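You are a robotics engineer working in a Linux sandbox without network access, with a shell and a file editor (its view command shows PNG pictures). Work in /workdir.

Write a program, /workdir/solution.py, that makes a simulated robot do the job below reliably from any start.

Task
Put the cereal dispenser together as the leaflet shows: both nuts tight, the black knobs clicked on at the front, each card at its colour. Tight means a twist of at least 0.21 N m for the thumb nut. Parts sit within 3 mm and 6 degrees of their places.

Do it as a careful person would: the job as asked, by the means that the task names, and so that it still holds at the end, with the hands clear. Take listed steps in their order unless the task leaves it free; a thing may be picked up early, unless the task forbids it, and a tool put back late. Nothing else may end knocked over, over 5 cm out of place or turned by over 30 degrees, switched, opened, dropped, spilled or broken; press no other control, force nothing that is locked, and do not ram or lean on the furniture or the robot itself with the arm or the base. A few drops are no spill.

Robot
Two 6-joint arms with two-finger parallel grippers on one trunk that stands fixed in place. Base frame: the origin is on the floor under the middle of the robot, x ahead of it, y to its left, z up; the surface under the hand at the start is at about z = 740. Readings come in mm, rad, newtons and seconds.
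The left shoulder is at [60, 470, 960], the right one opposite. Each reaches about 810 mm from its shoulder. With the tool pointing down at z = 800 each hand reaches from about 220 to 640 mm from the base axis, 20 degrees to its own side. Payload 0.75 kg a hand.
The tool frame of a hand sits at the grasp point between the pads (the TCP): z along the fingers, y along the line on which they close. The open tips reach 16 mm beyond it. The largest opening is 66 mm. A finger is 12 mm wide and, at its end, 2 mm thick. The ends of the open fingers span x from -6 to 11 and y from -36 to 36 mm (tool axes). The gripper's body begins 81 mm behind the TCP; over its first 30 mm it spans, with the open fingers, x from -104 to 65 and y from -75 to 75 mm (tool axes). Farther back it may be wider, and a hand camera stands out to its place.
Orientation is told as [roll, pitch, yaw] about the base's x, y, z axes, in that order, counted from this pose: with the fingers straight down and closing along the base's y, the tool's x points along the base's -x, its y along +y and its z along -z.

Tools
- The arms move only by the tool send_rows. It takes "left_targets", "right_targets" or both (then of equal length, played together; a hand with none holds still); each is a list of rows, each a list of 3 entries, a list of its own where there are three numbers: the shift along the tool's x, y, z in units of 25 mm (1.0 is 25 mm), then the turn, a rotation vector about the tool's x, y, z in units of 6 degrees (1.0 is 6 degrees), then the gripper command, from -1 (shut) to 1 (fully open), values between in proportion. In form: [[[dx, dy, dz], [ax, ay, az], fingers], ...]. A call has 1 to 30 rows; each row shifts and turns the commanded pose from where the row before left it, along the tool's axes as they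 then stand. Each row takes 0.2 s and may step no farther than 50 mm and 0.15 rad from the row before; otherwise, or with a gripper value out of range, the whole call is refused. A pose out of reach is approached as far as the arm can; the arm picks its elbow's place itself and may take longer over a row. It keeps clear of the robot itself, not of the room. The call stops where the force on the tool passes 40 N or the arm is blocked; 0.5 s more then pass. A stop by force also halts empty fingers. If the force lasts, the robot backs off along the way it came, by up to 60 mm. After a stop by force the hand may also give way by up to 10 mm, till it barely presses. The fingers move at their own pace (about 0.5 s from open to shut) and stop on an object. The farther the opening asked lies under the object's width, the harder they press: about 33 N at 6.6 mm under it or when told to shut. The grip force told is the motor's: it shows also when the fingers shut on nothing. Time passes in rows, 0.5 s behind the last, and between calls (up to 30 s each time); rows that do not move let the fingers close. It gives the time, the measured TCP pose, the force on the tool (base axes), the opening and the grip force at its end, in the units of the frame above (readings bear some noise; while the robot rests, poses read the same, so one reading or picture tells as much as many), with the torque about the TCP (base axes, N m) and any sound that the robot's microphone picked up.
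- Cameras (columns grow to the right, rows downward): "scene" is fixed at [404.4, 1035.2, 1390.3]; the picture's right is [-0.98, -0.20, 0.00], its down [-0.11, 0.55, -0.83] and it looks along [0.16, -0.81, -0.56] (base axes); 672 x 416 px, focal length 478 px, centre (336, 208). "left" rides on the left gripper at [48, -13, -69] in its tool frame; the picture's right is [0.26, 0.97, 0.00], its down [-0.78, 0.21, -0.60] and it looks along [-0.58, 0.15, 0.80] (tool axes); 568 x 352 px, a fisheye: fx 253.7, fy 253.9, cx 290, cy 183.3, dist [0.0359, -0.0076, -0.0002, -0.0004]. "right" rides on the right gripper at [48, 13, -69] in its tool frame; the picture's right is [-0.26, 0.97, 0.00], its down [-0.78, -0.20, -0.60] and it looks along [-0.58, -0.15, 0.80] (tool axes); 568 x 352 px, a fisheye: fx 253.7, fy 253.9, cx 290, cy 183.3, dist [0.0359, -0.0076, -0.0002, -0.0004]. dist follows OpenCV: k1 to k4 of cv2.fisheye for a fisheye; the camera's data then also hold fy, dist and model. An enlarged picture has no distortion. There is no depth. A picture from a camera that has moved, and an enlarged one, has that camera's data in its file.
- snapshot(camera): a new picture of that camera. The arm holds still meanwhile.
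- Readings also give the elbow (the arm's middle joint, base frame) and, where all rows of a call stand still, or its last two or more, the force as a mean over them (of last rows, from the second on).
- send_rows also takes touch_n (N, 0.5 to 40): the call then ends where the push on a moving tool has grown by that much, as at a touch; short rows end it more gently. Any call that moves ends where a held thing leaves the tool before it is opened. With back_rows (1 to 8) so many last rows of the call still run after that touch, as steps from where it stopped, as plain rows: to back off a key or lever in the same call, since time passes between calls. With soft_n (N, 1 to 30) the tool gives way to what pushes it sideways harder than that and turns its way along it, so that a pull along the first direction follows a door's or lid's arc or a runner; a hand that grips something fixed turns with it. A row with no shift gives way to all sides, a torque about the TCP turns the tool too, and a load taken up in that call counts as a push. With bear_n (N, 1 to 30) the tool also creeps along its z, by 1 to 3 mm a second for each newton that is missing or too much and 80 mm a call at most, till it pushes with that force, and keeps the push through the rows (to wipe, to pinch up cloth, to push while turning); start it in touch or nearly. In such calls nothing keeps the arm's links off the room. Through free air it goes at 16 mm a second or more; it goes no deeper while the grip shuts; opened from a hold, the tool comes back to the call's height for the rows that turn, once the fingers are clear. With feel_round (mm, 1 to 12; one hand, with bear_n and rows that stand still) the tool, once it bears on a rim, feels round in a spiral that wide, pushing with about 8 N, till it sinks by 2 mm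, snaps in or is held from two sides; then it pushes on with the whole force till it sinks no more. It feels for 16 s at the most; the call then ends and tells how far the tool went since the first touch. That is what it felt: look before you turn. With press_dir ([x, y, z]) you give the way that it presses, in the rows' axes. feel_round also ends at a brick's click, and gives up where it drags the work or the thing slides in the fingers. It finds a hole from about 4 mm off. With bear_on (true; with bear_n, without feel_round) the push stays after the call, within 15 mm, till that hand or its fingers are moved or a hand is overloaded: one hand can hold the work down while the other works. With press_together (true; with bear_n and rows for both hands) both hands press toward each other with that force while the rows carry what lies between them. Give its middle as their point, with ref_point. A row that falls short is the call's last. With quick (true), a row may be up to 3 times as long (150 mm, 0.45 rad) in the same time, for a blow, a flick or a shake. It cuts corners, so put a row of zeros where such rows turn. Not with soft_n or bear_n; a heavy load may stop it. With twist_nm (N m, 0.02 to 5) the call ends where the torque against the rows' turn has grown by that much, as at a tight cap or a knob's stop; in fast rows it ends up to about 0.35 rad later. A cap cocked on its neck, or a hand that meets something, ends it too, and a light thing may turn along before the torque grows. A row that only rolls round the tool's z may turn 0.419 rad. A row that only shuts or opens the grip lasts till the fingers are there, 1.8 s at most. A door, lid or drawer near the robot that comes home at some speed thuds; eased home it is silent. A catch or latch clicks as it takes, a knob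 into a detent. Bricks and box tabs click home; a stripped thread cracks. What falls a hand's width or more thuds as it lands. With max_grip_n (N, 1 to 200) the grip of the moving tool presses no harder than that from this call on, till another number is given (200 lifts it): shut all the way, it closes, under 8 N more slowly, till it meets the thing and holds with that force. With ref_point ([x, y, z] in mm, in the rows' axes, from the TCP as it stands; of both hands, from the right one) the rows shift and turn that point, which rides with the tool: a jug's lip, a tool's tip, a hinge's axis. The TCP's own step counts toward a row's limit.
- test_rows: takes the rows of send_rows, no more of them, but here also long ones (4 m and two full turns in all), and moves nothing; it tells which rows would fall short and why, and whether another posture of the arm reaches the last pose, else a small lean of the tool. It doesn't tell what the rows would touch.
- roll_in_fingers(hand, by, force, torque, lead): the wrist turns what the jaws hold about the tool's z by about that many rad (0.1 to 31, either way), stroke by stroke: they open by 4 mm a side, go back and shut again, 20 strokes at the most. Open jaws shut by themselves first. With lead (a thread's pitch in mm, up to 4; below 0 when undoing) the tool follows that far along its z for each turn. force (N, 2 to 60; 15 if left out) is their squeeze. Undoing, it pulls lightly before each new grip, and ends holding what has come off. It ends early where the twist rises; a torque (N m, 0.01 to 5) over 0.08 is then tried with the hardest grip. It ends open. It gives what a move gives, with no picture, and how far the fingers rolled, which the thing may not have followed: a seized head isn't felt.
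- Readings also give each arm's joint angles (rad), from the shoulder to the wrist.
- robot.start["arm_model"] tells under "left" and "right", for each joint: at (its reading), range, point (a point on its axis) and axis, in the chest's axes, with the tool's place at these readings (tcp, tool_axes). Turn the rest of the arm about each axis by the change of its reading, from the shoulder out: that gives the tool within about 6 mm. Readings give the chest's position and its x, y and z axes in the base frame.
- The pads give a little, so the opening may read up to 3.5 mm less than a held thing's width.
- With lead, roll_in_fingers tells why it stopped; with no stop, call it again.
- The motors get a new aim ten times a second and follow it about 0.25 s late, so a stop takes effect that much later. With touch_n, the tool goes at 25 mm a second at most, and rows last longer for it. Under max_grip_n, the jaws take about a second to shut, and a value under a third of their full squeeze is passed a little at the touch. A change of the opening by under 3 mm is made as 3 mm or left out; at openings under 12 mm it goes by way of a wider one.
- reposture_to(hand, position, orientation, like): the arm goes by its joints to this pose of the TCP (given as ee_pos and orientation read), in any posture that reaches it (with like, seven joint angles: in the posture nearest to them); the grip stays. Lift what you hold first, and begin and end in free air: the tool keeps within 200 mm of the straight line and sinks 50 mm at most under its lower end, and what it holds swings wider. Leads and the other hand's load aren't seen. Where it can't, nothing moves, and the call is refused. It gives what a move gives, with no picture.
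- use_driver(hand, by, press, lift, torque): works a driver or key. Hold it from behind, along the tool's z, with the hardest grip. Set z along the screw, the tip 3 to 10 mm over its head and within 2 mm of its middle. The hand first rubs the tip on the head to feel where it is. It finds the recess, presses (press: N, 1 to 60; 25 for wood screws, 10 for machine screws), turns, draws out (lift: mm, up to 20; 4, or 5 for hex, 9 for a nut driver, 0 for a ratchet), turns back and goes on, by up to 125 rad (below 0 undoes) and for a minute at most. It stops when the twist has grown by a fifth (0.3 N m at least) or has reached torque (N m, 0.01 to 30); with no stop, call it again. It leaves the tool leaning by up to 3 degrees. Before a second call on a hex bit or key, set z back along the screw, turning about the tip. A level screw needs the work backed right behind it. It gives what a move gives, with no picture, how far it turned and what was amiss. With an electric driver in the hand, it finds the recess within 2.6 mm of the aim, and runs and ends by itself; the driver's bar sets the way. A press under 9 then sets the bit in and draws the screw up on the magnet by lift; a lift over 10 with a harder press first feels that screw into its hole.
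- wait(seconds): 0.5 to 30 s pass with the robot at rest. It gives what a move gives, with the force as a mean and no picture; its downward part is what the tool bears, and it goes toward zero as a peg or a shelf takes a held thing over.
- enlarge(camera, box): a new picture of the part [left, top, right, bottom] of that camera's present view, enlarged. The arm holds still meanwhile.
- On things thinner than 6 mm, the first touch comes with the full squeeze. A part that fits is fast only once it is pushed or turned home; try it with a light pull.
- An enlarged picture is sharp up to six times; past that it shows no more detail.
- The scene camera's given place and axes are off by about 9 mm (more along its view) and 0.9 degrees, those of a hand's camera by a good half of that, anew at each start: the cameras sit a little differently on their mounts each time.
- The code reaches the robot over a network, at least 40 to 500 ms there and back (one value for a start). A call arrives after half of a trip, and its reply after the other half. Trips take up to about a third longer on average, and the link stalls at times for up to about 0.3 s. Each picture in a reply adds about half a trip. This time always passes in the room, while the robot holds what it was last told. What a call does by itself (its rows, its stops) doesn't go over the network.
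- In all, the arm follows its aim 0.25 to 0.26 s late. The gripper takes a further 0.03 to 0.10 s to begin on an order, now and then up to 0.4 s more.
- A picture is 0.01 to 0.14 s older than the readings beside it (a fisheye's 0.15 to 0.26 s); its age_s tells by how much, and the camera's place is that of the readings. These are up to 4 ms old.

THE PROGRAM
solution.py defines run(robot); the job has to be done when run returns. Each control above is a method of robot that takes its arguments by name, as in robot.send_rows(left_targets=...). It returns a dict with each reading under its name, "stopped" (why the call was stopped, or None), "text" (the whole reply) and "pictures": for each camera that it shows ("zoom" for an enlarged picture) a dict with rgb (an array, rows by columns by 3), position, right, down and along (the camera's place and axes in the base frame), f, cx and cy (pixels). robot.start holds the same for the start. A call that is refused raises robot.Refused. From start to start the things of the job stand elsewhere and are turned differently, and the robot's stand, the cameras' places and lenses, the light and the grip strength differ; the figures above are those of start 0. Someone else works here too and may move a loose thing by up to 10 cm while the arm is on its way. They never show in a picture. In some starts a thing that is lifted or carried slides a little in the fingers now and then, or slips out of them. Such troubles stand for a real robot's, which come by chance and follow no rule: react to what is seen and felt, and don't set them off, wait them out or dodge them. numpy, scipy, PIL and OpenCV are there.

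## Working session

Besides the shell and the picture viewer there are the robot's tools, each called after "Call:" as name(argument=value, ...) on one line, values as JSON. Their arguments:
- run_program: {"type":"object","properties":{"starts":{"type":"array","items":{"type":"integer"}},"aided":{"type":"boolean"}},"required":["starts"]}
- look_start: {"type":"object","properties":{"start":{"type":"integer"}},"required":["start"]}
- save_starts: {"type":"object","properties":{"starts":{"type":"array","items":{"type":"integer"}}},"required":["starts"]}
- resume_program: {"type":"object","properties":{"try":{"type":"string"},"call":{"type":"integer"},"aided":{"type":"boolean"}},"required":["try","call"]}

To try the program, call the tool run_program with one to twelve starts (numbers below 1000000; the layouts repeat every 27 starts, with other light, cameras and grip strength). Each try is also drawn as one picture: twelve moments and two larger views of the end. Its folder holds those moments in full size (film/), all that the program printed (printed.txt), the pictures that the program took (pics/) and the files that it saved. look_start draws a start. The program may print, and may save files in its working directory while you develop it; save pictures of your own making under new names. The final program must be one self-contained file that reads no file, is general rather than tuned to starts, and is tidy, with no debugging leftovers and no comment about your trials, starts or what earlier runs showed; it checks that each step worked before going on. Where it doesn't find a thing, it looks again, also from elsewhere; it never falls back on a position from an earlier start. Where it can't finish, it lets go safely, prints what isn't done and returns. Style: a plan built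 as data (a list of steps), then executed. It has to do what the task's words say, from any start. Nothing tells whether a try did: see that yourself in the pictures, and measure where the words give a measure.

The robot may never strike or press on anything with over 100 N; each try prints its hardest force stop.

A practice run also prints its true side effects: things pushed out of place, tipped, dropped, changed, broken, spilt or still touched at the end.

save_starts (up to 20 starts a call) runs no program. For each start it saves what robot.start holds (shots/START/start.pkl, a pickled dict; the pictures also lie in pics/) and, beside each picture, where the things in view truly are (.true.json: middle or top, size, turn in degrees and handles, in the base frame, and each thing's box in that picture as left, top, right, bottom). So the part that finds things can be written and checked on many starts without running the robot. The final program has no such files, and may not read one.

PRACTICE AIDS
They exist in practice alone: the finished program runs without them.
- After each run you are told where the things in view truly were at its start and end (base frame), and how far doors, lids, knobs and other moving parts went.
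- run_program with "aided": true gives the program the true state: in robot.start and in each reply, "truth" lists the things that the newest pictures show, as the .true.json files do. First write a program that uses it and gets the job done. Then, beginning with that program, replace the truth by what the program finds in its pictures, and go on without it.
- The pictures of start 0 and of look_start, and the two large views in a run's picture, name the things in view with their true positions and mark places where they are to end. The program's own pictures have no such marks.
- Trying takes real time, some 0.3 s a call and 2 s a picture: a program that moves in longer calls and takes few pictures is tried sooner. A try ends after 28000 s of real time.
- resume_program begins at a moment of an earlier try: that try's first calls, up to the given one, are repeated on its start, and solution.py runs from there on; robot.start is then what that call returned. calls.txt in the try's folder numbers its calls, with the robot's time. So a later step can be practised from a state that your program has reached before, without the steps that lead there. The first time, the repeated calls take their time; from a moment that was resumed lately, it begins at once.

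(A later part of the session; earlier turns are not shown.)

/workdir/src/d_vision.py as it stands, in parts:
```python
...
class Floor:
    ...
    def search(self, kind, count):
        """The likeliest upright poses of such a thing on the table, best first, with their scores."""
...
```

View /tmp/a.jpg

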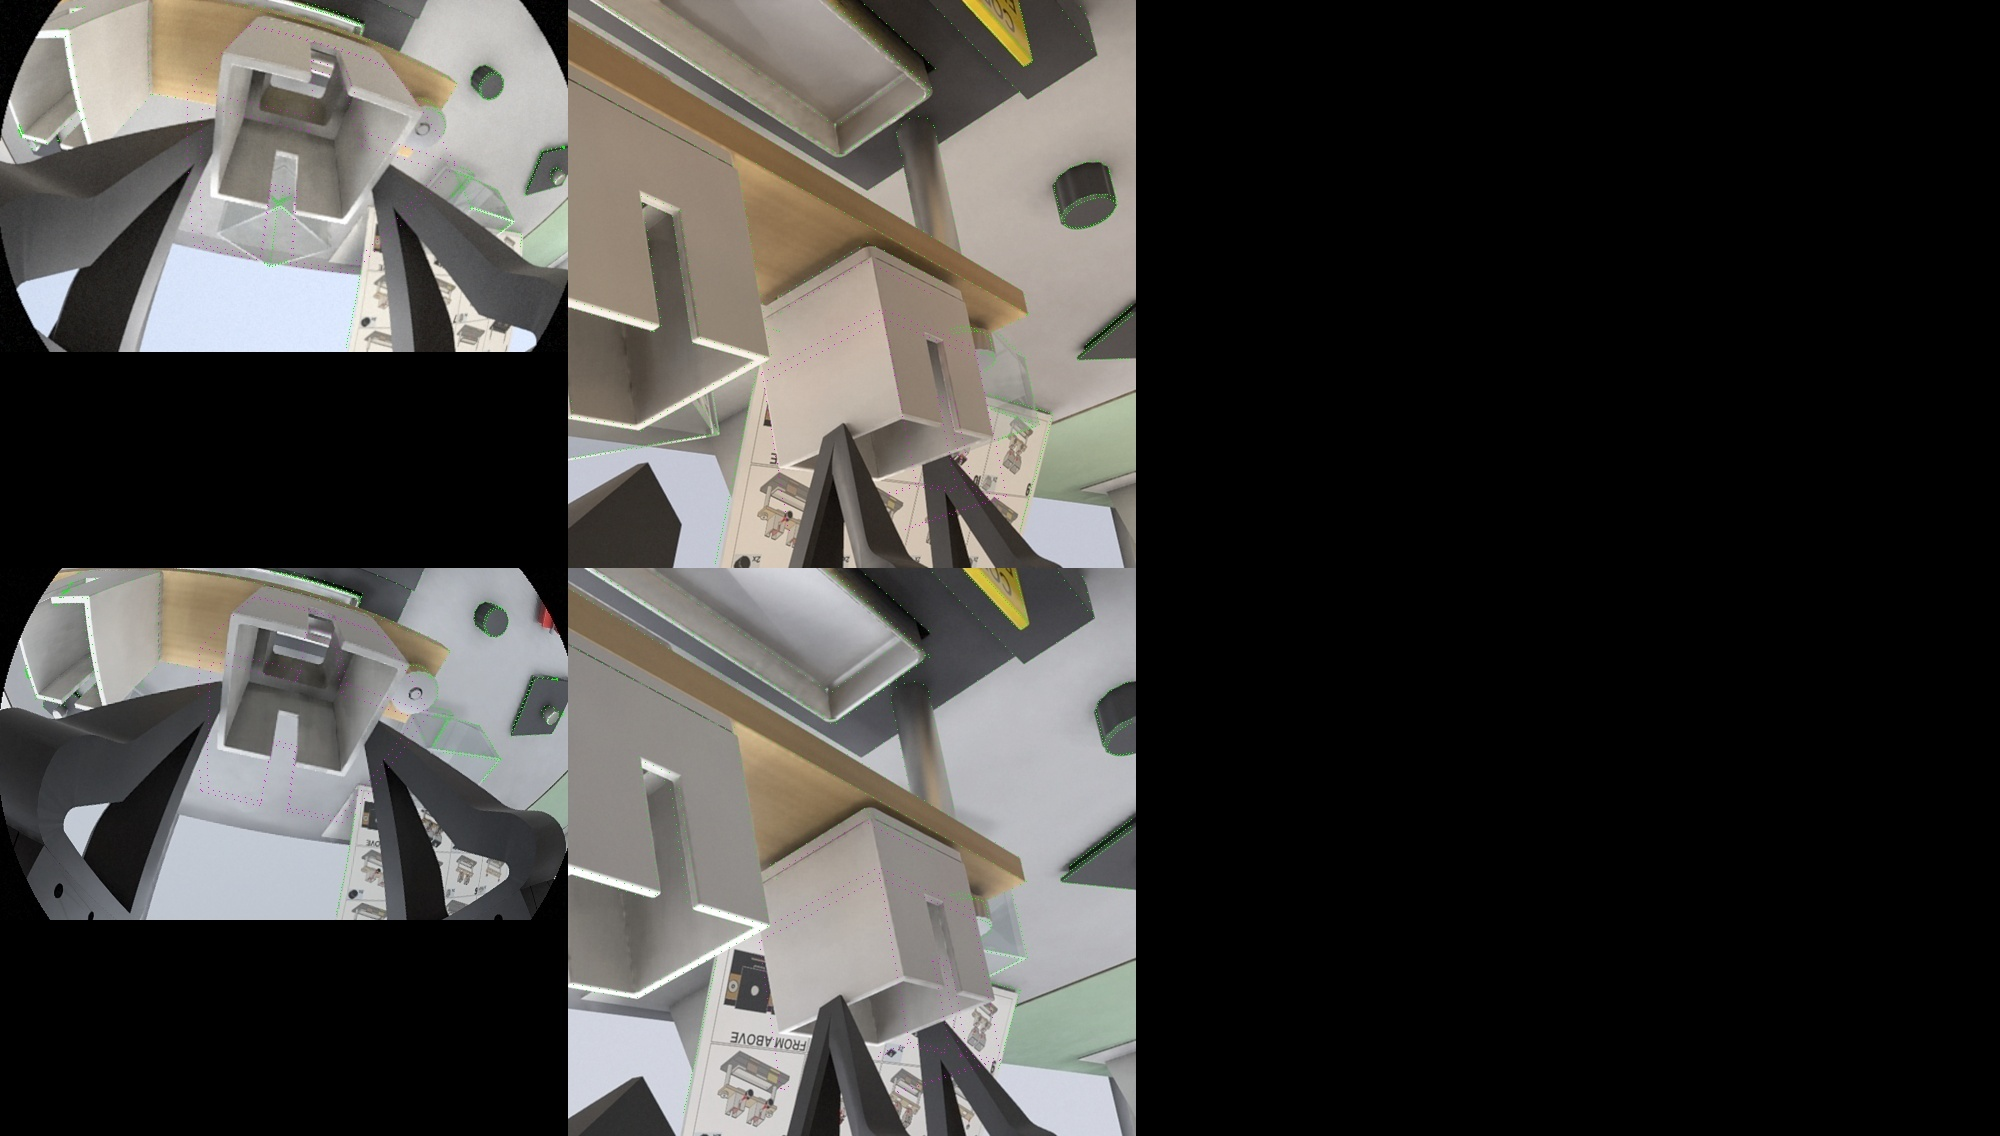

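```bash
cd /workdir && W=170 dev/sl 044_start71 657 720 1 | grep -E "see chute|in hand"; W=170 dev/sl 044_start73 697 745 1 | grep -E "see chute|in hand"; echo; python3 - <<'E'
import re,glob,numpy as np,collections
D=collections.defaultdict(list)
for f in sorted(glob.glob('/workdir/runs/03[67]*/log.txt')+glob.glob('/workdir/runs/044*/log.txt')):
    last=None
    for l in open(f):
        m=re.search(r'see (\w+) all (\S+) (\S+)',l)
        if m: last=m
        m=re.match(r'\[(\d+).*in hand (\w+) \[(.*?)\] \[(.*?)\]',l)
        if m: D[m[2]].append((float(last[3]),float(last[2]),float(m[4].split()[-1]),f[14:25],int(m[1]),m[3]))
for k,v in D.items():
    a=np.array([x[0] for x in v]); print(k,len(a),np.percentile(a,[1,5,25,50,90]).round(2))
    seen=set()
    for x in sorted(v)[:60]:
        if x[3] not in seen and len(seen)<4: print('   ',*x[:5],re.sub(' +',' ',x[5])); seen.add(x[3])
E
```

```text
[660 1283s] . see chute all 0.21 0.19 [0.6 2.5 -6.4 6.9 -2. 0.5] left 0.24 0.21/431 [0.1 3.2 -5.4 4.4 2.1 -1.2] sceneZ 0.32 0.09/173 [-0.1 -5.5 0.2 -0. 0.8 0.4]
[660 1283s] in hand chute [-0. 0. -0. -0. 0. -0.] [0.17]
[666 1301s] . see chute all 0.19 0.14 [-0.1 0.2 -1.6 -0.8 1.6 -0.2] left 0.21 0.14/460 [-4.2 -0.3 -0.5 -0.7 4.8 -0.4] sceneZ 0.00 0.00/0 [0. 0. 0. 0. 0. 0.] rightZ 0.24 0
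[666 1301s] in hand chute [-0. 0. -0. -0. 0. -0.] [0.71 0.52 0.12]
[669 1305s] . see chute all 0.20 0.16 [0.1 0.1 -0.7 -0.8 0.6 -0.2] left 0.27 0.16/446 [-4.5 -0.1 -3.4 0.6 -0.7 -0.2] rightZ 0.23 0.12/369 [0.1 0.4 -0.9 -0.4 -0.3 0.1]
[669 1305s] in hand chute [-0. 0. -0. -0. 0. -0.] [0.69 0.52 0.14]
[693 1343s] . see chute all 0.21 0.17 [0.1 -0.1 -0.2 -0.9 0.4 -0.1] left 0.24 0.11/463 [-5.8 -0.5 2.4 -0.9 -1.8 -0.3] rightZ 0.26 0.11/346 [0.3 0.4 -5.6 0.5 -0.5 0.1]
[693 1343s] in hand chute [-0. 0. -0. -0. 0. -0.] [0.7 0.61 0.11]
[717 1380s] . see chute all 0.20 0.15 [0. -0.2 0.2 -1. 0. -0.1] left 0.25 0.12/465 [-5.9 -0.9 3. -1. -1.8 -0.1] rightZ 0.27 0.13/326 [0. -0.2 -7.4 -1.5 0.9 -0. ]
[717 1380s] in hand chute [-0. 0. -0. -0. 0. -0.] [0.68 0.44 0.12]
[700 1224s] . see chute all 0.19 0.11 [0.5 -0.3 1.1 -1.7 2.3 0.4] left 0.13 0.10/454 [-0.7 1.9 0.7 2.2 0.6 0.3] sceneZ 0.49 0.18/131 [0.1 -0. -1.6 0.5 -3.1 0.5]
[700 1224s] in hand chute [0.3 -0.5 1.5 -3. -0.7 0.1] [0.12]
[706 1240s] . see chute all 0.20 0.18 [-1.9 0.2 1.4 -0.7 0.3 0.3] leftZ 0.18 0.10/451 [3.1 0.7 -1.3 -1. -6.2 -0.6] sceneZ 0.00 0.00/0 [0. 0. 0. 0. 0. 0.] rightZ 0.27 0.16
[706 1240s] in hand chute [0.3 -0.5 1.5 -3. -0.7 0.2] [0.76 0.58 0.12]
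[709 1244s] . see chute all 0.21 0.08 [-1.6 -0.2 -6.5 -2.1 -1.2 0.2] left 0.20 0.05/444 [6.7 -0.8 5.1 -1.3 -7.4 1.1] rightZ 0.24 0.11/369 [-1.6 -0.1 -4.4 -0.9 -1.7 0.4]
[709 1244s] in hand chute [0.3 -0.5 1.5 -3. -0.7 0.2] [0.71 0.59 0.07]
[742 1288s] . see chute all 0.18 0.09 [-1.7 0.3 -2.3 0.2 -2.2 0.1] left 0.33 0.14/446 [-4.9 -0.6 -8.9 -2.4 -2.5 -0.3] rightZ 0.22 0.10/382 [-1.5 0.4 0.3 0.1 -2.9 0.1]
[742 1288s] in hand chute [0.3 -0.5 1.6 -3. -0.7 0.1] [0.72 0.71 0.12]

bridge 184 [0.62 0.64 0.69 0.72 0.78]
    0.57 0.67 0.64 037_start61 366  0.6 0.1 -0.3 0.4 -0.1 0.6
    0.61 0.63 0.61 044_start81 749 -0.5 -0. 5.4 0.5 0.3 0.1
    0.62 0.69 0.65 037_start63 377  0.7 -0.1 4.6 -0.3 -0.1 0.1
    0.63 0.71 0.66 037_start59 887  0.5 -0. 0.8 0.1 -0.4 -0. 
pan 202 [0.42 0.46 0.51 0.54 0.62]
    0.34 0.52 0.29 036_start31 85  1.7 -0.1 -3.6 -0.2 0.9 0.4
    0.39 0.49 0.48 037_start64 322 -1.9 0.2 1.4 -0.3 -0.1 0.1
    0.42 0.46 0.4 036_start55 195  0.1 0.2 -0.1 -1.3 0.2 0.5
    0.43 0.57 0.47 036_start58 300 -0.9 0.2 0.8 0.7 0.5 -0.6
wheel 301 [0.25 0.37 0.44 0.5  0.59]
    0.11 0.11 0.1 044_start81 1264 -1. -0.1 0.5 4.4 0.1 -0.9
    0.2 0.51 0.24 037_start62 801 -1.1 0.2 -0.1 0.1 0.1 0.2
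    0.29 0.49 0.29 037_start59 1379 -0.1 -0. -1.7 -0.4 -0.2 0.3
    0.32 0.54 0.42 036_start57 874  0.5 -0. -0.9 -1. -0.1 0.4
chute 272 [0.09 0.18 0.53 0.57 0.64]
    0.05 0.2 0.11 044_start73 868  0.3 -0.5 1.6 -3. -0.7 0.1
    0.14 0.19 0.12 044_start71 666 -0. 0. -0. -0. 0. -0.
    0.42 0.48 0.6 037_start64 812  0.8 -0.1 0.1 -0.1 -0.2 0.2
    0.43 0.51 0.62 037_start65 703 -0.8 -0. 0.4 0.1 -0.3 0.1
knob 307 [0.37 0.41 0.45 0.48 0.56]
    0.34 0.44 0.49 044_start71 1036  0.8 0. 1.2 -0.2 -0.7 0.2
    0.37 0.47 0.47 036_start55 920  0.4 -0.1 1. 0.4 -0.3 0.3
    0.37 0.47 0.5 036_start31 1185 -1.1 -0.1 0.3 -0.1 -0.5 -0.3
    0.37 0.5 0.48 037_start62 939  0.2 -0.1 1.8 -0.1 -0.2 -0.9
card 261 [0.51 0.55 0.6  0.64 0.72]
    0.3 0.58 0.63 037_start66 181 -0.2 0.1 -0.5 0.1 0.6 -0.2
    0.47 0.61 0.62 036_start55 242  1.4 0.2 -1.9 0.1 0.5 -0.3
    0.5 0.66 0.67 036_start31 337  1.7 -0.2 2.6 -0. 0.6 0. 
    0.51 0.62 0.51 037_start70 207  1.2 0.1 -1.1 -0. -0.6 -0.3
nut 284 [0.31 0.35 0.43 0.52 0.66]
    0.28 0.51 0.56 044_start78 401 -2.3 0.5 -0.8 0.6 -0.9 4.7
    0.29 0.46 0.48 037_start61 449  0.4 0.4 1.1 1.2 0.3 -2.2
    0.29 0.47 0.44 044_start79 294 -0.1 0.1 0.4 0.6 -0.1 -4.5
    0.32 0.49 0.47 037_start70 393  1.1 0.3 -1.3 0.7 -0. -3.5
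hopper 242 [0.22 0.25 0.3  0.33 0.39]
    0.12 0.15 0.17 044_start76 1113  3. -0.6 3.9 -3.2 2.5 -0.2
    0.22 0.27 0.34 037_start61 80  0.8 0.1 0.2 -1.5 1.4 0.9
    0.22 0.33 0.4 036_start31 1240 -0.1 0. 0.9 0.6 0.2 -0. 
    0.23 0.32 0.39 044_start77 1167  0.2 0.3 2.2 -0.9 0. -0.1
lid 229 [0.34 0.43 0.53 0.59 0.73]
    0.24 0.39 0.26 036_start31 1344  1.1 0.2 2.3 0. -0.7 -0.1
    0.27 0.37 0.33 037_start62 1124 -1.9 0.5 2.3 -0.5 0.4 -0.3
    0.31 0.62 0.27 037_start70 290 -0.9 -0.5 2.7 1.9 -0.6 1.7
    0.41 0.55 0.53 037_start61 1033  0.2 0.1 0.9 0.2 -0.4 -0.3
```

```bash
cd /workdir; wc -l src/*.py; cat src/h_looks.py
```

```text
   132 src/a_geometry.py
   138 src/b_shapes.py
   235 src/c_parts.py
   267 src/d_vision.py
   317 src/e_arm.py
   188 src/f_world.py
   187 src/g_room.py
   415 src/h_looks.py
   273 src/i_grips.py
   365 src/j_moves.py
   177 src/k_stand.py
    79 src/l_nuts.py
   134 src/m_knobs.py
   208 src/n_steps.py
  3115 total
# ------------------------------------------------------------------------------------------------
# Looking: pictures, the first survey of the table, and finding things again.
# ------------------------------------------------------------------------------------------------

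WHOLE_TABLE = (200, 840, -720, 660)
# Where a hand looks from in the survey: x, y toward its own side of the parts, yaw, tilt, roll.
FIRST_LOOKS = [(310, 90, 0, 12, 0), (400, 190, -70, 8, 0)]
MORE_LOOKS = [(470, 130, -15, 22, 15), (470, 380, 5, 18, -15), (270, 360, 5, 5, 0), (520, 270, -145, 8, 0)]
SPARE_LOOKS = [(330, 230, -30, 20, 10), (430, 480, -60, 10, 0), (400, 250, 60, 10, 0), (520, 300, -10, 30, 0)]
SURVEY_HEIGHT = 1030
# Where a hand watches the other's work from: back toward the robot, toward its own side, and up.
WATCHING = [(190, 60, 130), (190, 140, 140), (170, 230, 150), (170, 300, 170), (150, 300, 230), (120, 380, 200), (180, 380, 120), (60, 400, 260)]


def snap(w, arm=None):
    name = arm.side if arm else "scene"
    return w.view(w.robot.snapshot(camera=name)["pictures"][name], arm)


def zoom(w, arm, point, radius):
    """A view of the surroundings of the point, by the arm's camera or the scene's; None if it is hidden."""
    name = arm.side if arm else "scene"
    plain = w.view(w.robot.start["pictures"][name], arm)
    if plain.sees(point + 0.5 * radius * np.vstack([np.eye(3), -np.eye(3)])).sum() < 2:
        return snap(w, arm) if arm else None
    half = max(1.15 * radius * plain.f / norm(point - plain.T[:3, 3]), 48 if arm else 35)
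    if half > 150:
        return snap(w, arm)
    size = np.rint(2 * half * np.array([1 if arm else plain.width / plain.height, 1]))
    corner = np.clip(np.rint(plain.project(point) - size / 2), 0, [plain.width, plain.height] - size)
    box = [int(v) for v in (*corner, *(corner + size))]
    return w.view(w.robot.enlarge(camera=name, box=box)["pictures"]["zoom"], arm)


def panorama(w):
    """The scene camera's view of the whole table, pieced together from enlargements."""
    plain = snap(w)
    tile, scale = np.array([252, 156]), 8 / 3
    uv = plain.project(list(itertools.product(np.linspace(*WHOLE_TABLE[:2], 20), np.linspace(-660, 560, 30), [780])))
    uv = uv[plain.inside(uv)]
    rgb = cv2.resize(plain.rgb, None, fx=scale, fy=scale, interpolation=cv2.INTER_CUBIC)
    first = uv.min(0) // 3 * 3
    for cell in np.unique((uv - first) // tile, axis=0):
        corner = np.minimum(first + cell * tile, ([plain.width, plain.height] - tile) // 3 * 3)
        picture = w.robot.enlarge(camera="scene", box=[int(v) for v in (*corner, *(corner + tile))])["pictures"]["zoom"]
        (u, v), (rows, columns) = np.rint(corner * scale).astype(int), picture["rgb"].shape[:2]
        patch = rgb[v:v + rows, u:u + columns]
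        patch[:] = np.clip(picture["rgb"] * (patch.mean((0, 1)) / picture["rgb"].mean((0, 1))), 0, 255)
    return w.view(dict(picture, rgb=rgb, cx=picture["cx"] + u, cy=picture["cy"] + v))


def gauge_mount(w, arm):
    """Learn from the fingers' edges how the camera sits on the hand."""
    view = w.view(w.robot.enlarge(camera=arm.side, box=[170, 90, 410, 330])["pictures"]["zoom"], arm)
    view.blinds = []
    fingers = Thing(Kind("fingers", finger_edges(arm.width), 0, 1))
    fingers.parent = arm
    found = w.sight(view, [fingers], 0.6, 0.1, starts=96)
    note("fingers", arm.side, round(found.match, 2), arm.camera.local[:3, 3].round(1))  #dbg
    return found.match >= 0.6


def judge(w, views, kind, T, but=(), slack=3.0):
    """How well such a thing, standing at about T, matches the views, and its best pose.

    The things left out of the room are the one looked for, if it is known, and those that ride on it."""
    if but:
        T = min(kind.variants(T), key=lambda P: apart(P, but[0].T)[1]) if kind.period else pose(T[:3, 3], rz(yaw_of(but[0].T)))
    pivot, others = T[:3, 3], w.bodies(but)
    bodies = [(kind.shape, T)] + [(rider.kind.shape, T @ inv(but[0].T) @ rider.T) for rider in but[1:]]
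    cov = spread(T, (slack, slack, 0.7), (0.2, 0.2, 70 * slack / kind.shape.radius if kind.period else 0), pivot)
    found = fit(views, bodies, pivot, cov, others, most=250, starts=8)
    return found.match * min(1.0, found.count / 70), right_way_round(views, kind, found.move @ T, others)


def right_way_round(views, kind, T, others):
    """T, or T turned to the pose that looks nearly the same, whichever shows the marks better."""
    if not kind.shape.marks:
        return T
    poses = T, T @ (pose((0, 2 * PADDLES, 0), rz(math.pi)) if kind is WHEEL else pose(R=rz(math.pi / 2)))
    matches = [fit(views, [(kind.shape.marks_alone, P)], P[:3, 3], spread(P, 0.4, 0.3, P[:3, 3]), others,
                   most=120, starts=2).match for P in poses]
    note("way round", kind.name, np.round(matches, 2), level=2)  #dbg
    return poses[int(matches[1] > matches[0] + 0.02)]


def taken_up(w, kind, T, but=()):
    """Whether another known thing stands where such a thing at T would. One that is looked for again may lie closer."""
    overlap = max(17 if but else 8, kind.shape.radius / 5)
    return any(gap(kind.footprint(T), thing.footprint) < -overlap for thing in w.things
               if thing not in but and thing.parent not in w.arms)


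def candidates(w, floor, kind, count, but=()):
    """Likely poses of such a thing where no other stands, as (match, pose), best first."""
    found = []
    for score, T in floor.search(kind, count + 3):
        if len(found) < count and not taken_up(w, kind, T, but):
            match, T = judge(w, floor.views, kind, T, but, 1.5 * floor.cell)
            found.append((match + score, match, T))
    found.sort(key=lambda c: -c[0])
    note("candidates", kind.name, *[f"{c[0] - c[1]:.2f}/{c[1]:.2f}@{c[2][:2, 3].round()}" for c in found], level=2)  #dbg
    return [c[1:] for c in found]


def discover(w, views, kinds, least, cell):
    """Add the things of these kinds that the views show and that aren't known yet."""
    floor = Floor([w.recall(view) for view in views], WHOLE_TABLE, cell, [thing.body for thing in w.of(LEAFLET)])
    for kind in kinds:
        if len(w.of(kind)) == kind.count:
            continue
        for match, T in candidates(w, floor, kind, kind.count + 2):
            if match >= least * kind.plain and len(w.of(kind)) < kind.count and not taken_up(w, kind, T):
                thing = w.rest(Thing(kind), T, 20, 4)
                w.anchor(max(views, key=lambda view: len(view.edge_points([thing.body], (), 700)[0])), thing, T)
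                for view in views:
                    w.sight(view, [thing], 0.8 * least * kind.plain, most=300, starts=8)


def discover_leaflet(w, views):
    """Add the leaflet, which stands behind the parts and faces the robot, if the views show it."""
    best = 0.0, None
    for _, T in Floor([w.recall(view) for view in views], (560, 840, -640, 640), 4.0).search(LEAFLET, 12):
        if not taken_up(w, LEAFLET, T):
            cov = spread(T, (35, 6, 1), (0.2, 0.2, 1.5), T[:3, 3])
            found = fit(views, [(LEAFLET.shape, T)], T[:3, 3], cov, w.bodies(), most=200, starts=16)
            best = max(best, (found.match, found.move @ T), key=lambda c: c[0])
    note("leaflet", round(best[0], 2), None if best[1] is None else best[1][:2, 3])  #dbg
    if best[0] >= 0.33:
        w.rest(Thing(LEAFLET), best[1], 3, 1)


def spot_bridge(view):
    """The bridge's best match in a view whose pose is still uncertain, and its pose there."""
    best = 0.0, None
    for _, T in Floor([view], (240, 640, -420, 420), 4.0).search(BRIDGE, 4):
        pivot = T[:3, 3]
        ray = unit(pivot - view.T[:3, 3])
        cov = spread(T, (9, 5, 1), (4, 4, 2.5), pivot) + np.pad(np.outer(ray, ray) * 18 ** 2, (0, 3))
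        found = fit([view], [(BRIDGE.shape, T)], pivot, cov, starts=40)
        if found.match > best[0] and found.count > 170:
            best = found.match, found.move @ T
    return best


def register(w, view):
    """Lay a view onto the known things, then learn from each of them. Tells whether that worked."""
    things = [thing for thing in w.things if thing.kind not in (LEAFLET, HOPPER)]
    found = w.sight(view, things, 0.45, 1.5, starts=64)
    note("register", round(found.match, 2), found.count, level=2)  #dbg
    if found.match < 0.45 or found.count < 60:
        return False
    for thing in things:
        w.sight(view, [thing], 0.42, most=300, starts=8)
    return True


def survey_look(w, arm, middle, look, opening=WIDE):
    """A view from one of the survey's poses, or from as near to it as the arm reaches."""
    x, y, yaw, tilt, roll = look
    side = -arm.sign
    dx, dy = spots(w.surveys, 30)[-1]      # a new survey looks from new places
    T = pose((x + dx, middle + y * side + dy, SURVEY_HEIGHT), aimed(yaw * side * DEG, tilt * DEG) @ rx(roll * side * DEG))
    inward = (parked(arm)[:3, 3] - T[:3, 3]) / 12
    T = next(shifted(T, k * inward) for k in range(13) if k == 12 or arm.solve(shifted(T, (k - 1) * inward), SPARE) is not None)
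    travel(w, arm, T, opening)
    return snap(w, arm)


def find_bearings(w, arm):
    """Look from one place after another till the bridge is seen. Gives that view and the others."""
    views = []
    for look in FIRST_LOOKS + SPARE_LOOKS + MORE_LOOKS:
        views.append(survey_look(w, arm, 0, look))
        if len(views) == 1 or not w.gauged[arm.side]:
            w.gauged[arm.side] = gauge_mount(w, arm)
        match, T = spot_bridge(w.recall(views[-1]))
        note("bridge", arm.side, round(match, 2))  #dbg
        if match >= 0.66:
            bridge = (w.of(BRIDGE) or [w.rest(Thing(BRIDGE), T, 60, 15)])[0]
            w.anchor(views[-1], bridge, min(BRIDGE.variants(T), key=lambda P: apart(P, bridge.T)[1]))
            w.sight(views[-1], [bridge])
            return views[-1], views[:-1]
    raise Trouble("the bridge was not seen")


def recalibrate(w, views):
    """Learn everything anew from the views, now that the errors are roughly known. Gives those that fit."""
    for arm in w.arms:
        arm.nudge(np.r_[np.zeros(6), -arm.errors[6:]])
        w.admit(arm, np.r_[[0.8 * DEG] * 6, ARM_DOUBT[6:]])
    w.admit(w.scene, doubts(10, 0.6))
    for thing in w.things:
        w.rest(thing, thing.T, 3, 1)
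    return [view for view in views if register(w, view)]


def survey(w):
    """Find all things, and with them the errors of the arms and the cameras."""
    w.reset()
    w.surveys += 1
    for arm in sorted(w.arms, key=lambda arm: arm.sign):
        travel(w, arm, parked(arm), WIDE)
    placed, others = [], [panorama(w)]
    for arm in w.arms:
        first, earlier = find_bearings(w, arm)
        placed.append(first)
        others += earlier + [survey_look(w, arm, w.of(BRIDGE)[0].T[1, 3], look) for look in FIRST_LOOKS[1:] + MORE_LOOKS]
        travel(w, arm, parked(arm), 24)
        gauge_mount(w, arm)
    others = others[1:] + others[:1]
    discover(w, placed, (STAND,), 0.44, 3.0)
    for least in (0.55, 0.48):
        discover(w, placed, (STAND, LID, CHUTE, FULL_RACK, WHEEL), least, 3.0)
        placed += [view for view in others if view not in placed and register(w, view)]
    discover(w, placed, (STAND, PAN, LID, CHUTE, FULL_RACK, WHEEL), 0.4, 3.0)
    placed = recalibrate(w, placed + [view for view in others if view not in placed])
    for look in [None] + SPARE_LOOKS:
        for arm in w.arms if look else ():
            view = survey_look(w, arm, w.of(BRIDGE)[0].T[1, 3], look)
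            placed += [view] if register(w, view) else []
            travel(w, arm, parked(arm))
        if not w.of(LEAFLET):
            discover_leaflet(w, placed)
        discover(w, placed, KIT, 0.34, 2.0)
        missing = [kind.name for kind in (*KIT, LEAFLET) if len(w.of(kind)) < kind.count]
        if not missing:
            break
    else:
        raise Trouble("not found: " + ", ".join(missing))
    w.table = surely_table(w)
    unpack_rack(w)
    dump_views(w, placed)  #dbg


def surely_table(w):
    """The corners of the rectangle round all things, square to the leaflet and so to the table."""
    R = w.of(LEAFLET)[0].T[:2, :2]
    corners = np.vstack([thing.footprint for thing in w.things]) @ R
    low, high = corners.min(0), corners.max(0)
    return rect(*(high - low) / 2, 0, *(high + low) / 2)[:, :2] @ R.T


def unpack_rack(w):
    """From now on, take the rack and the two cards in it as three things."""
    rack = w.of(FULL_RACK)[0]
    rack.kind = RACK
    w.rest(rack, min(RACK.variants(rack.T), key=lambda T: -T[0, 1]), 1.5, 1.5)
    for k in (-1, 1):
        card = Thing(CARD)
        w.put(card, rack, rack.T @ pose((0, 24 * k, 5)), (0.6, 0.4, 0.2), (1, 0.2, 0.5))
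        w.things.append(card)


def observe(w, things, point, radius, cameras, **effort):
    """Learn where the things are from these arms' cameras (None: the scene's). Gives how well each matched."""
    views = [view for view in (zoom(w, arm, point, radius) for arm in cameras) if view]
    keep_case(w, things, views)  #dbg
    matches = [locate(w, thing, views, **effort) for thing in things]
    dump_views(w, views, things[0].kind.name)  #dbg
    return matches, views


def locate(w, thing, views, **effort):
    """Fit the thing to all the views at once, then learn from each. Gives how well it matched."""
    pivot, radius, least = thing.middle, thing.kind.shape.radius, 0.33 * thing.kind.plain
    group = [thing] + w.riding(thing) * (thing.parent is None)
    floor, pushed = doubts(0.8, 0.8 / radius / DEG), (9 * ON_TABLE[0], 450 / radius * ON_TABLE[1])

    def fit_all(more, **effort):
        cov = 1.5 * w.doubt(thing, thing.parent, pivot)[0] + np.diag(floor ** 2) + more
        return fit([w.recall(view) for view in views], [t.body for t in group], pivot, cov, w.bodies(group), most=400, **effort)

    together = fit_all(0, **effort)
    if thing.parent is None and together.firm < 0.47 * thing.kind.plain:
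        farther = fit_all(spread(thing.T, *pushed, pivot), starts=64)
        note("farther", thing.kind.name, round(together.firm, 2), round(farther.firm, 2), (twist_of(farther.move, pivot) * [1, 1, 1, 57, 57, 57]).round(1), level=2)  #dbg
        if farther.firm > max(least, together.firm + 0.1):
            w.loosen(thing, *pushed)
            together = farther
    if together.match >= least and together.count >= 20:
        w.learn(w.doubt(thing, thing.parent, pivot)[1], together, 2 * floor)
    fits = [w.sight(view, [thing], least, starts=8) for view in views]
    note("see", thing.kind.name, f"all {together.match:.2f} {together.firm:.2f} {(twist_of(together.move, pivot) * [1, 1, 1, 57, 57, 57]).round(1)}", *[f"{view_name(w, v)} {f.match:.2f} {f.firm:.2f}/{f.count} {(twist_of(f.move, pivot) * [1, 1, 1, 57, 57, 57]).round(1)}" for v, f in zip(views, fits)], level=2)  #dbg
    alone = sum(found.firm * found.count for found in fits) / (10 + sum(found.count for found in fits))
    return max(alone, together.firm * (len(group) > 1)) / thing.kind.plain


def steady(w, arm, but):
    """Correct the arm's errors by the other things that its camera sees from here."""
    view = snap(w, arm)
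    for thing in w.things:
        if thing not in but and thing.parent is None and thing.kind not in (LEAFLET, HOPPER, PAN):
            if norm(thing.middle - view.T[:3, 3]) < 400 and view.inside(view.project(thing.middle), 20):
                w.loosen(thing, 0.7 * ON_TABLE[0], 0.5 * ON_TABLE[1])
                found = w.sight(view, [thing], 0.5, 0.3, most=300, starts=8)
                note("steady", thing.kind.name, round(found.match, 2), found.count, (twist_of(found.move, thing.middle) * [1, 1, 1, 57, 57, 57]).round(1), level=2)  #dbg


def watch(w, arm, point, busy=None):
    """Take a free hand to where its camera sees the point, clear of where the other is to be. Tells if it could."""
    room = Room(w, arm, alone=busy is None)
    if busy is not None:
        room.expect(w.other(arm), busy)
    for back, aside, up in WATCHING:
        T = gazing(arm, point + (-back, -aside * arm.sign, up), point)
        q = arm.solve(T, SPARE)
        if q is not None and room.clear(q, WIDE, True) and room.leeway(q, WIDE) > LEEWAY + 10:
            if busy is None or route(w, arm, q, WIDE):
                travel(w, arm, T, WIDE)
                return True
    return False


def gaze_at(w, point, turn):
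    """Take a hand to where it looks down on the point from about this side. Gives that hand, or None."""
    for arm in sorted(w.arms, key=lambda arm: norm(arm.shoulder - point) + 1000 * bool(arm.held)):
        outward = math.atan2(*(point - arm.shoulder)[1::-1])
        poses = (gazing(arm, point + rz(outward + turn) @ [-back, 0, 0] + 300 * UP, point) for back in (130, 200, 270, 340))
        for T in [T for T in poses if arm.solve(T, SPARE) is not None][:1]:
            with contextlib.suppress(Trouble):
                travel(w, arm, T, None if arm.held else WIDE)
                return arm
    return None


def around(point, reach):
    """The window of the table within this reach of the point."""
    return np.clip(np.repeat(point[:2], 2) + reach * np.array([-1, 1, -1, 1]), *np.reshape(WHOLE_TABLE, (2, 2)).T.repeat(2, 1))


def postures_seen(w, thing, views, point):
    """The ways of resting near the point that match these close views, as (kind, pose); first the one that explains most edges."""
    kinds, radius, others, options = postures(thing.kind), thing.kind.shape.radius, w.bodies([thing]), []
    floor = Floor(views, around(point, 1.5 * radius + 15), 1.5 if radius < 40 else 2.0)
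    peaks = {kind: [T for _, T in floor.search(kind, 2)] for kind in kinds}
    hubs = [T for kind in kinds if not kind.period for T in peaks[kind]]      # straight edges don't mislead a round outline

    def fitted(kind, T, views, slack):
        cov = spread(T, (slack, slack, 1), (0.5, 0.5, 60 * slack / radius * bool(kind.period)), T[:3, 3])
        return fit(views, [(kind.shape, T)], T[:3, 3], cov, others, most=300, starts=16)

    for kind in kinds:
        poses = [T @ pose(R=rz(turn)) for starts, turns in ((peaks[kind], QUARTERS), (hubs, ALL_ROUND[::2]))
                 for T in starts for turn in turns] if kind.period else hubs
        rough = sorted(((found := fitted(kind, T, views, 4)).match * found.count, k, found.move @ T) for k, T in enumerate(poses))
        for T in [T for _, _, T in rough if not taken_up(w, kind, T, [thing])][-4:]:
            fits = [fitted(kind, T, [view], 2) for view in views]
            matches, firm, counts = np.array([(found.match, found.firm, found.count) for found in fits]).T
            options.append((matches @ counts, firm @ counts / (100 + counts.sum()), kind, T))
    options.sort(key=lambda option: -option[0])
    note("posture", *dict.fromkeys(f"{kinds.index(o[2])}:{o[0] // 10 * 10:.0f}/{o[1]:.2f}@{o[3][:2, 3].round()}{yaw_of(o[3]) / DEG + 0.01:.0f}" for o in options))  #dbg
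    return [(kind, T) for explained, firm, kind, T in options if min(explained / 125, firm / 0.2) >= kind.plain]


def close_views(w, point, radius, turn):
    """Enlarged views of the point from two sides, and from the scene camera."""
    views = [zoom(w, gaze_at(w, point, turn + side), point, radius) for side in (-0.7, 0.7)]
    return list(filter(None, views + [zoom(w, None, point, radius)]))


def search_round(w, near):
    """Look at the surroundings of a place from more and more sides. Yields the views so far, a window, and the side."""
    views = []
    for reach, turn in ((150, 0), (170, 0.9), (220, -0.9), (600, 0)):
        arm = gaze_at(w, near, turn)
        views += filter(None, [arm and snap(w, arm), zoom(w, None, near, reach) if reach < 300 else panorama(w)])
        yield [w.recall(view) for view in views], around(near, reach), turn


def standing_finds(w, thing, near):
    """Yields where the thing is seen to stand as it did: (kind, pose, views)."""
    for views, window, _ in search_round(w, near):
        floor = Floor(views, window, 2.0, [t.body for t in w.of(LEAFLET)])
        for match, T in candidates(w, floor, thing.kind, 3, [thing, *w.riding(thing)])[:1]:
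            if match >= 0.38 * thing.kind.plain:
                yield thing.kind, T, views


def fallen_finds(w, thing, near):
    """Yields where and how the thing is seen to lie, from close by: (kind, pose, views)."""
    radius, dismissed = thing.kind.shape.radius, []

    def suspects():
        yield near, 0
        for views, window, turn in search_round(w, near):
            keep_case(w, [thing], views)  #dbg
            floor = Floor(views, window, 2.0, w.bodies([thing]))
            shaped = [apply(T, kind.shape.middle) for kind in postures(thing.kind)
                      for match, T in candidates(w, floor, kind, 3, [thing])[:1] if match >= 0.3 * kind.plain]
            blots = [T[:3, 3] + 10 * UP for _, T in floor.blots(radius, 12) if not taken_up(w, NUT, T, [thing])]
            note("blots", *[f"{s:.3f}@{T[:2, 3].round()}" for s, T in floor.blots(radius, 12) if not taken_up(w, NUT, T, [thing])][:5])  #dbg
            yield from ((point, turn / 2) for point in blots[:1] + shaped + blots[1:2 + len(views) // 4])

    for point, turn in suspects():
        if all(norm(point - other) > radius for other in dismissed):
            dismissed.append(point)
            close = close_views(w, point, radius + 25, turn)
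            keep_case(w, [thing], close)  #dbg
            yield from ((kind, T, close) for kind, T in postures_seen(w, thing, [w.recall(view) for view in close], point))


def find_again(w, thing, fallen=False):
    """Search for a thing that isn't where it was. One that has fallen may lie toppled."""
    thing.missing = True
    finds = fallen_finds if thing.kind.after or fallen and len(postures(thing.kind)) > 1 else standing_finds
    found = next(finds(w, thing, np.r_[thing.middle[:2], TABLE + 10]), None)
    if not found:
        raise Trouble(f"the {thing.kind.name} was not found again")
    thing.kind, T, views = found
    w.rest(thing, T, 2, 2).missing = False
    for view in views:
        w.sight(view, [thing], 0.33 * thing.kind.plain)
    note("found again", thing.kind.name, postures(thing.kind).index(thing.kind), T[:2, 3].round(), round(yaw_of(T) / DEG))  #dbg
    dump_views(w, views, "found")  #dbg
```

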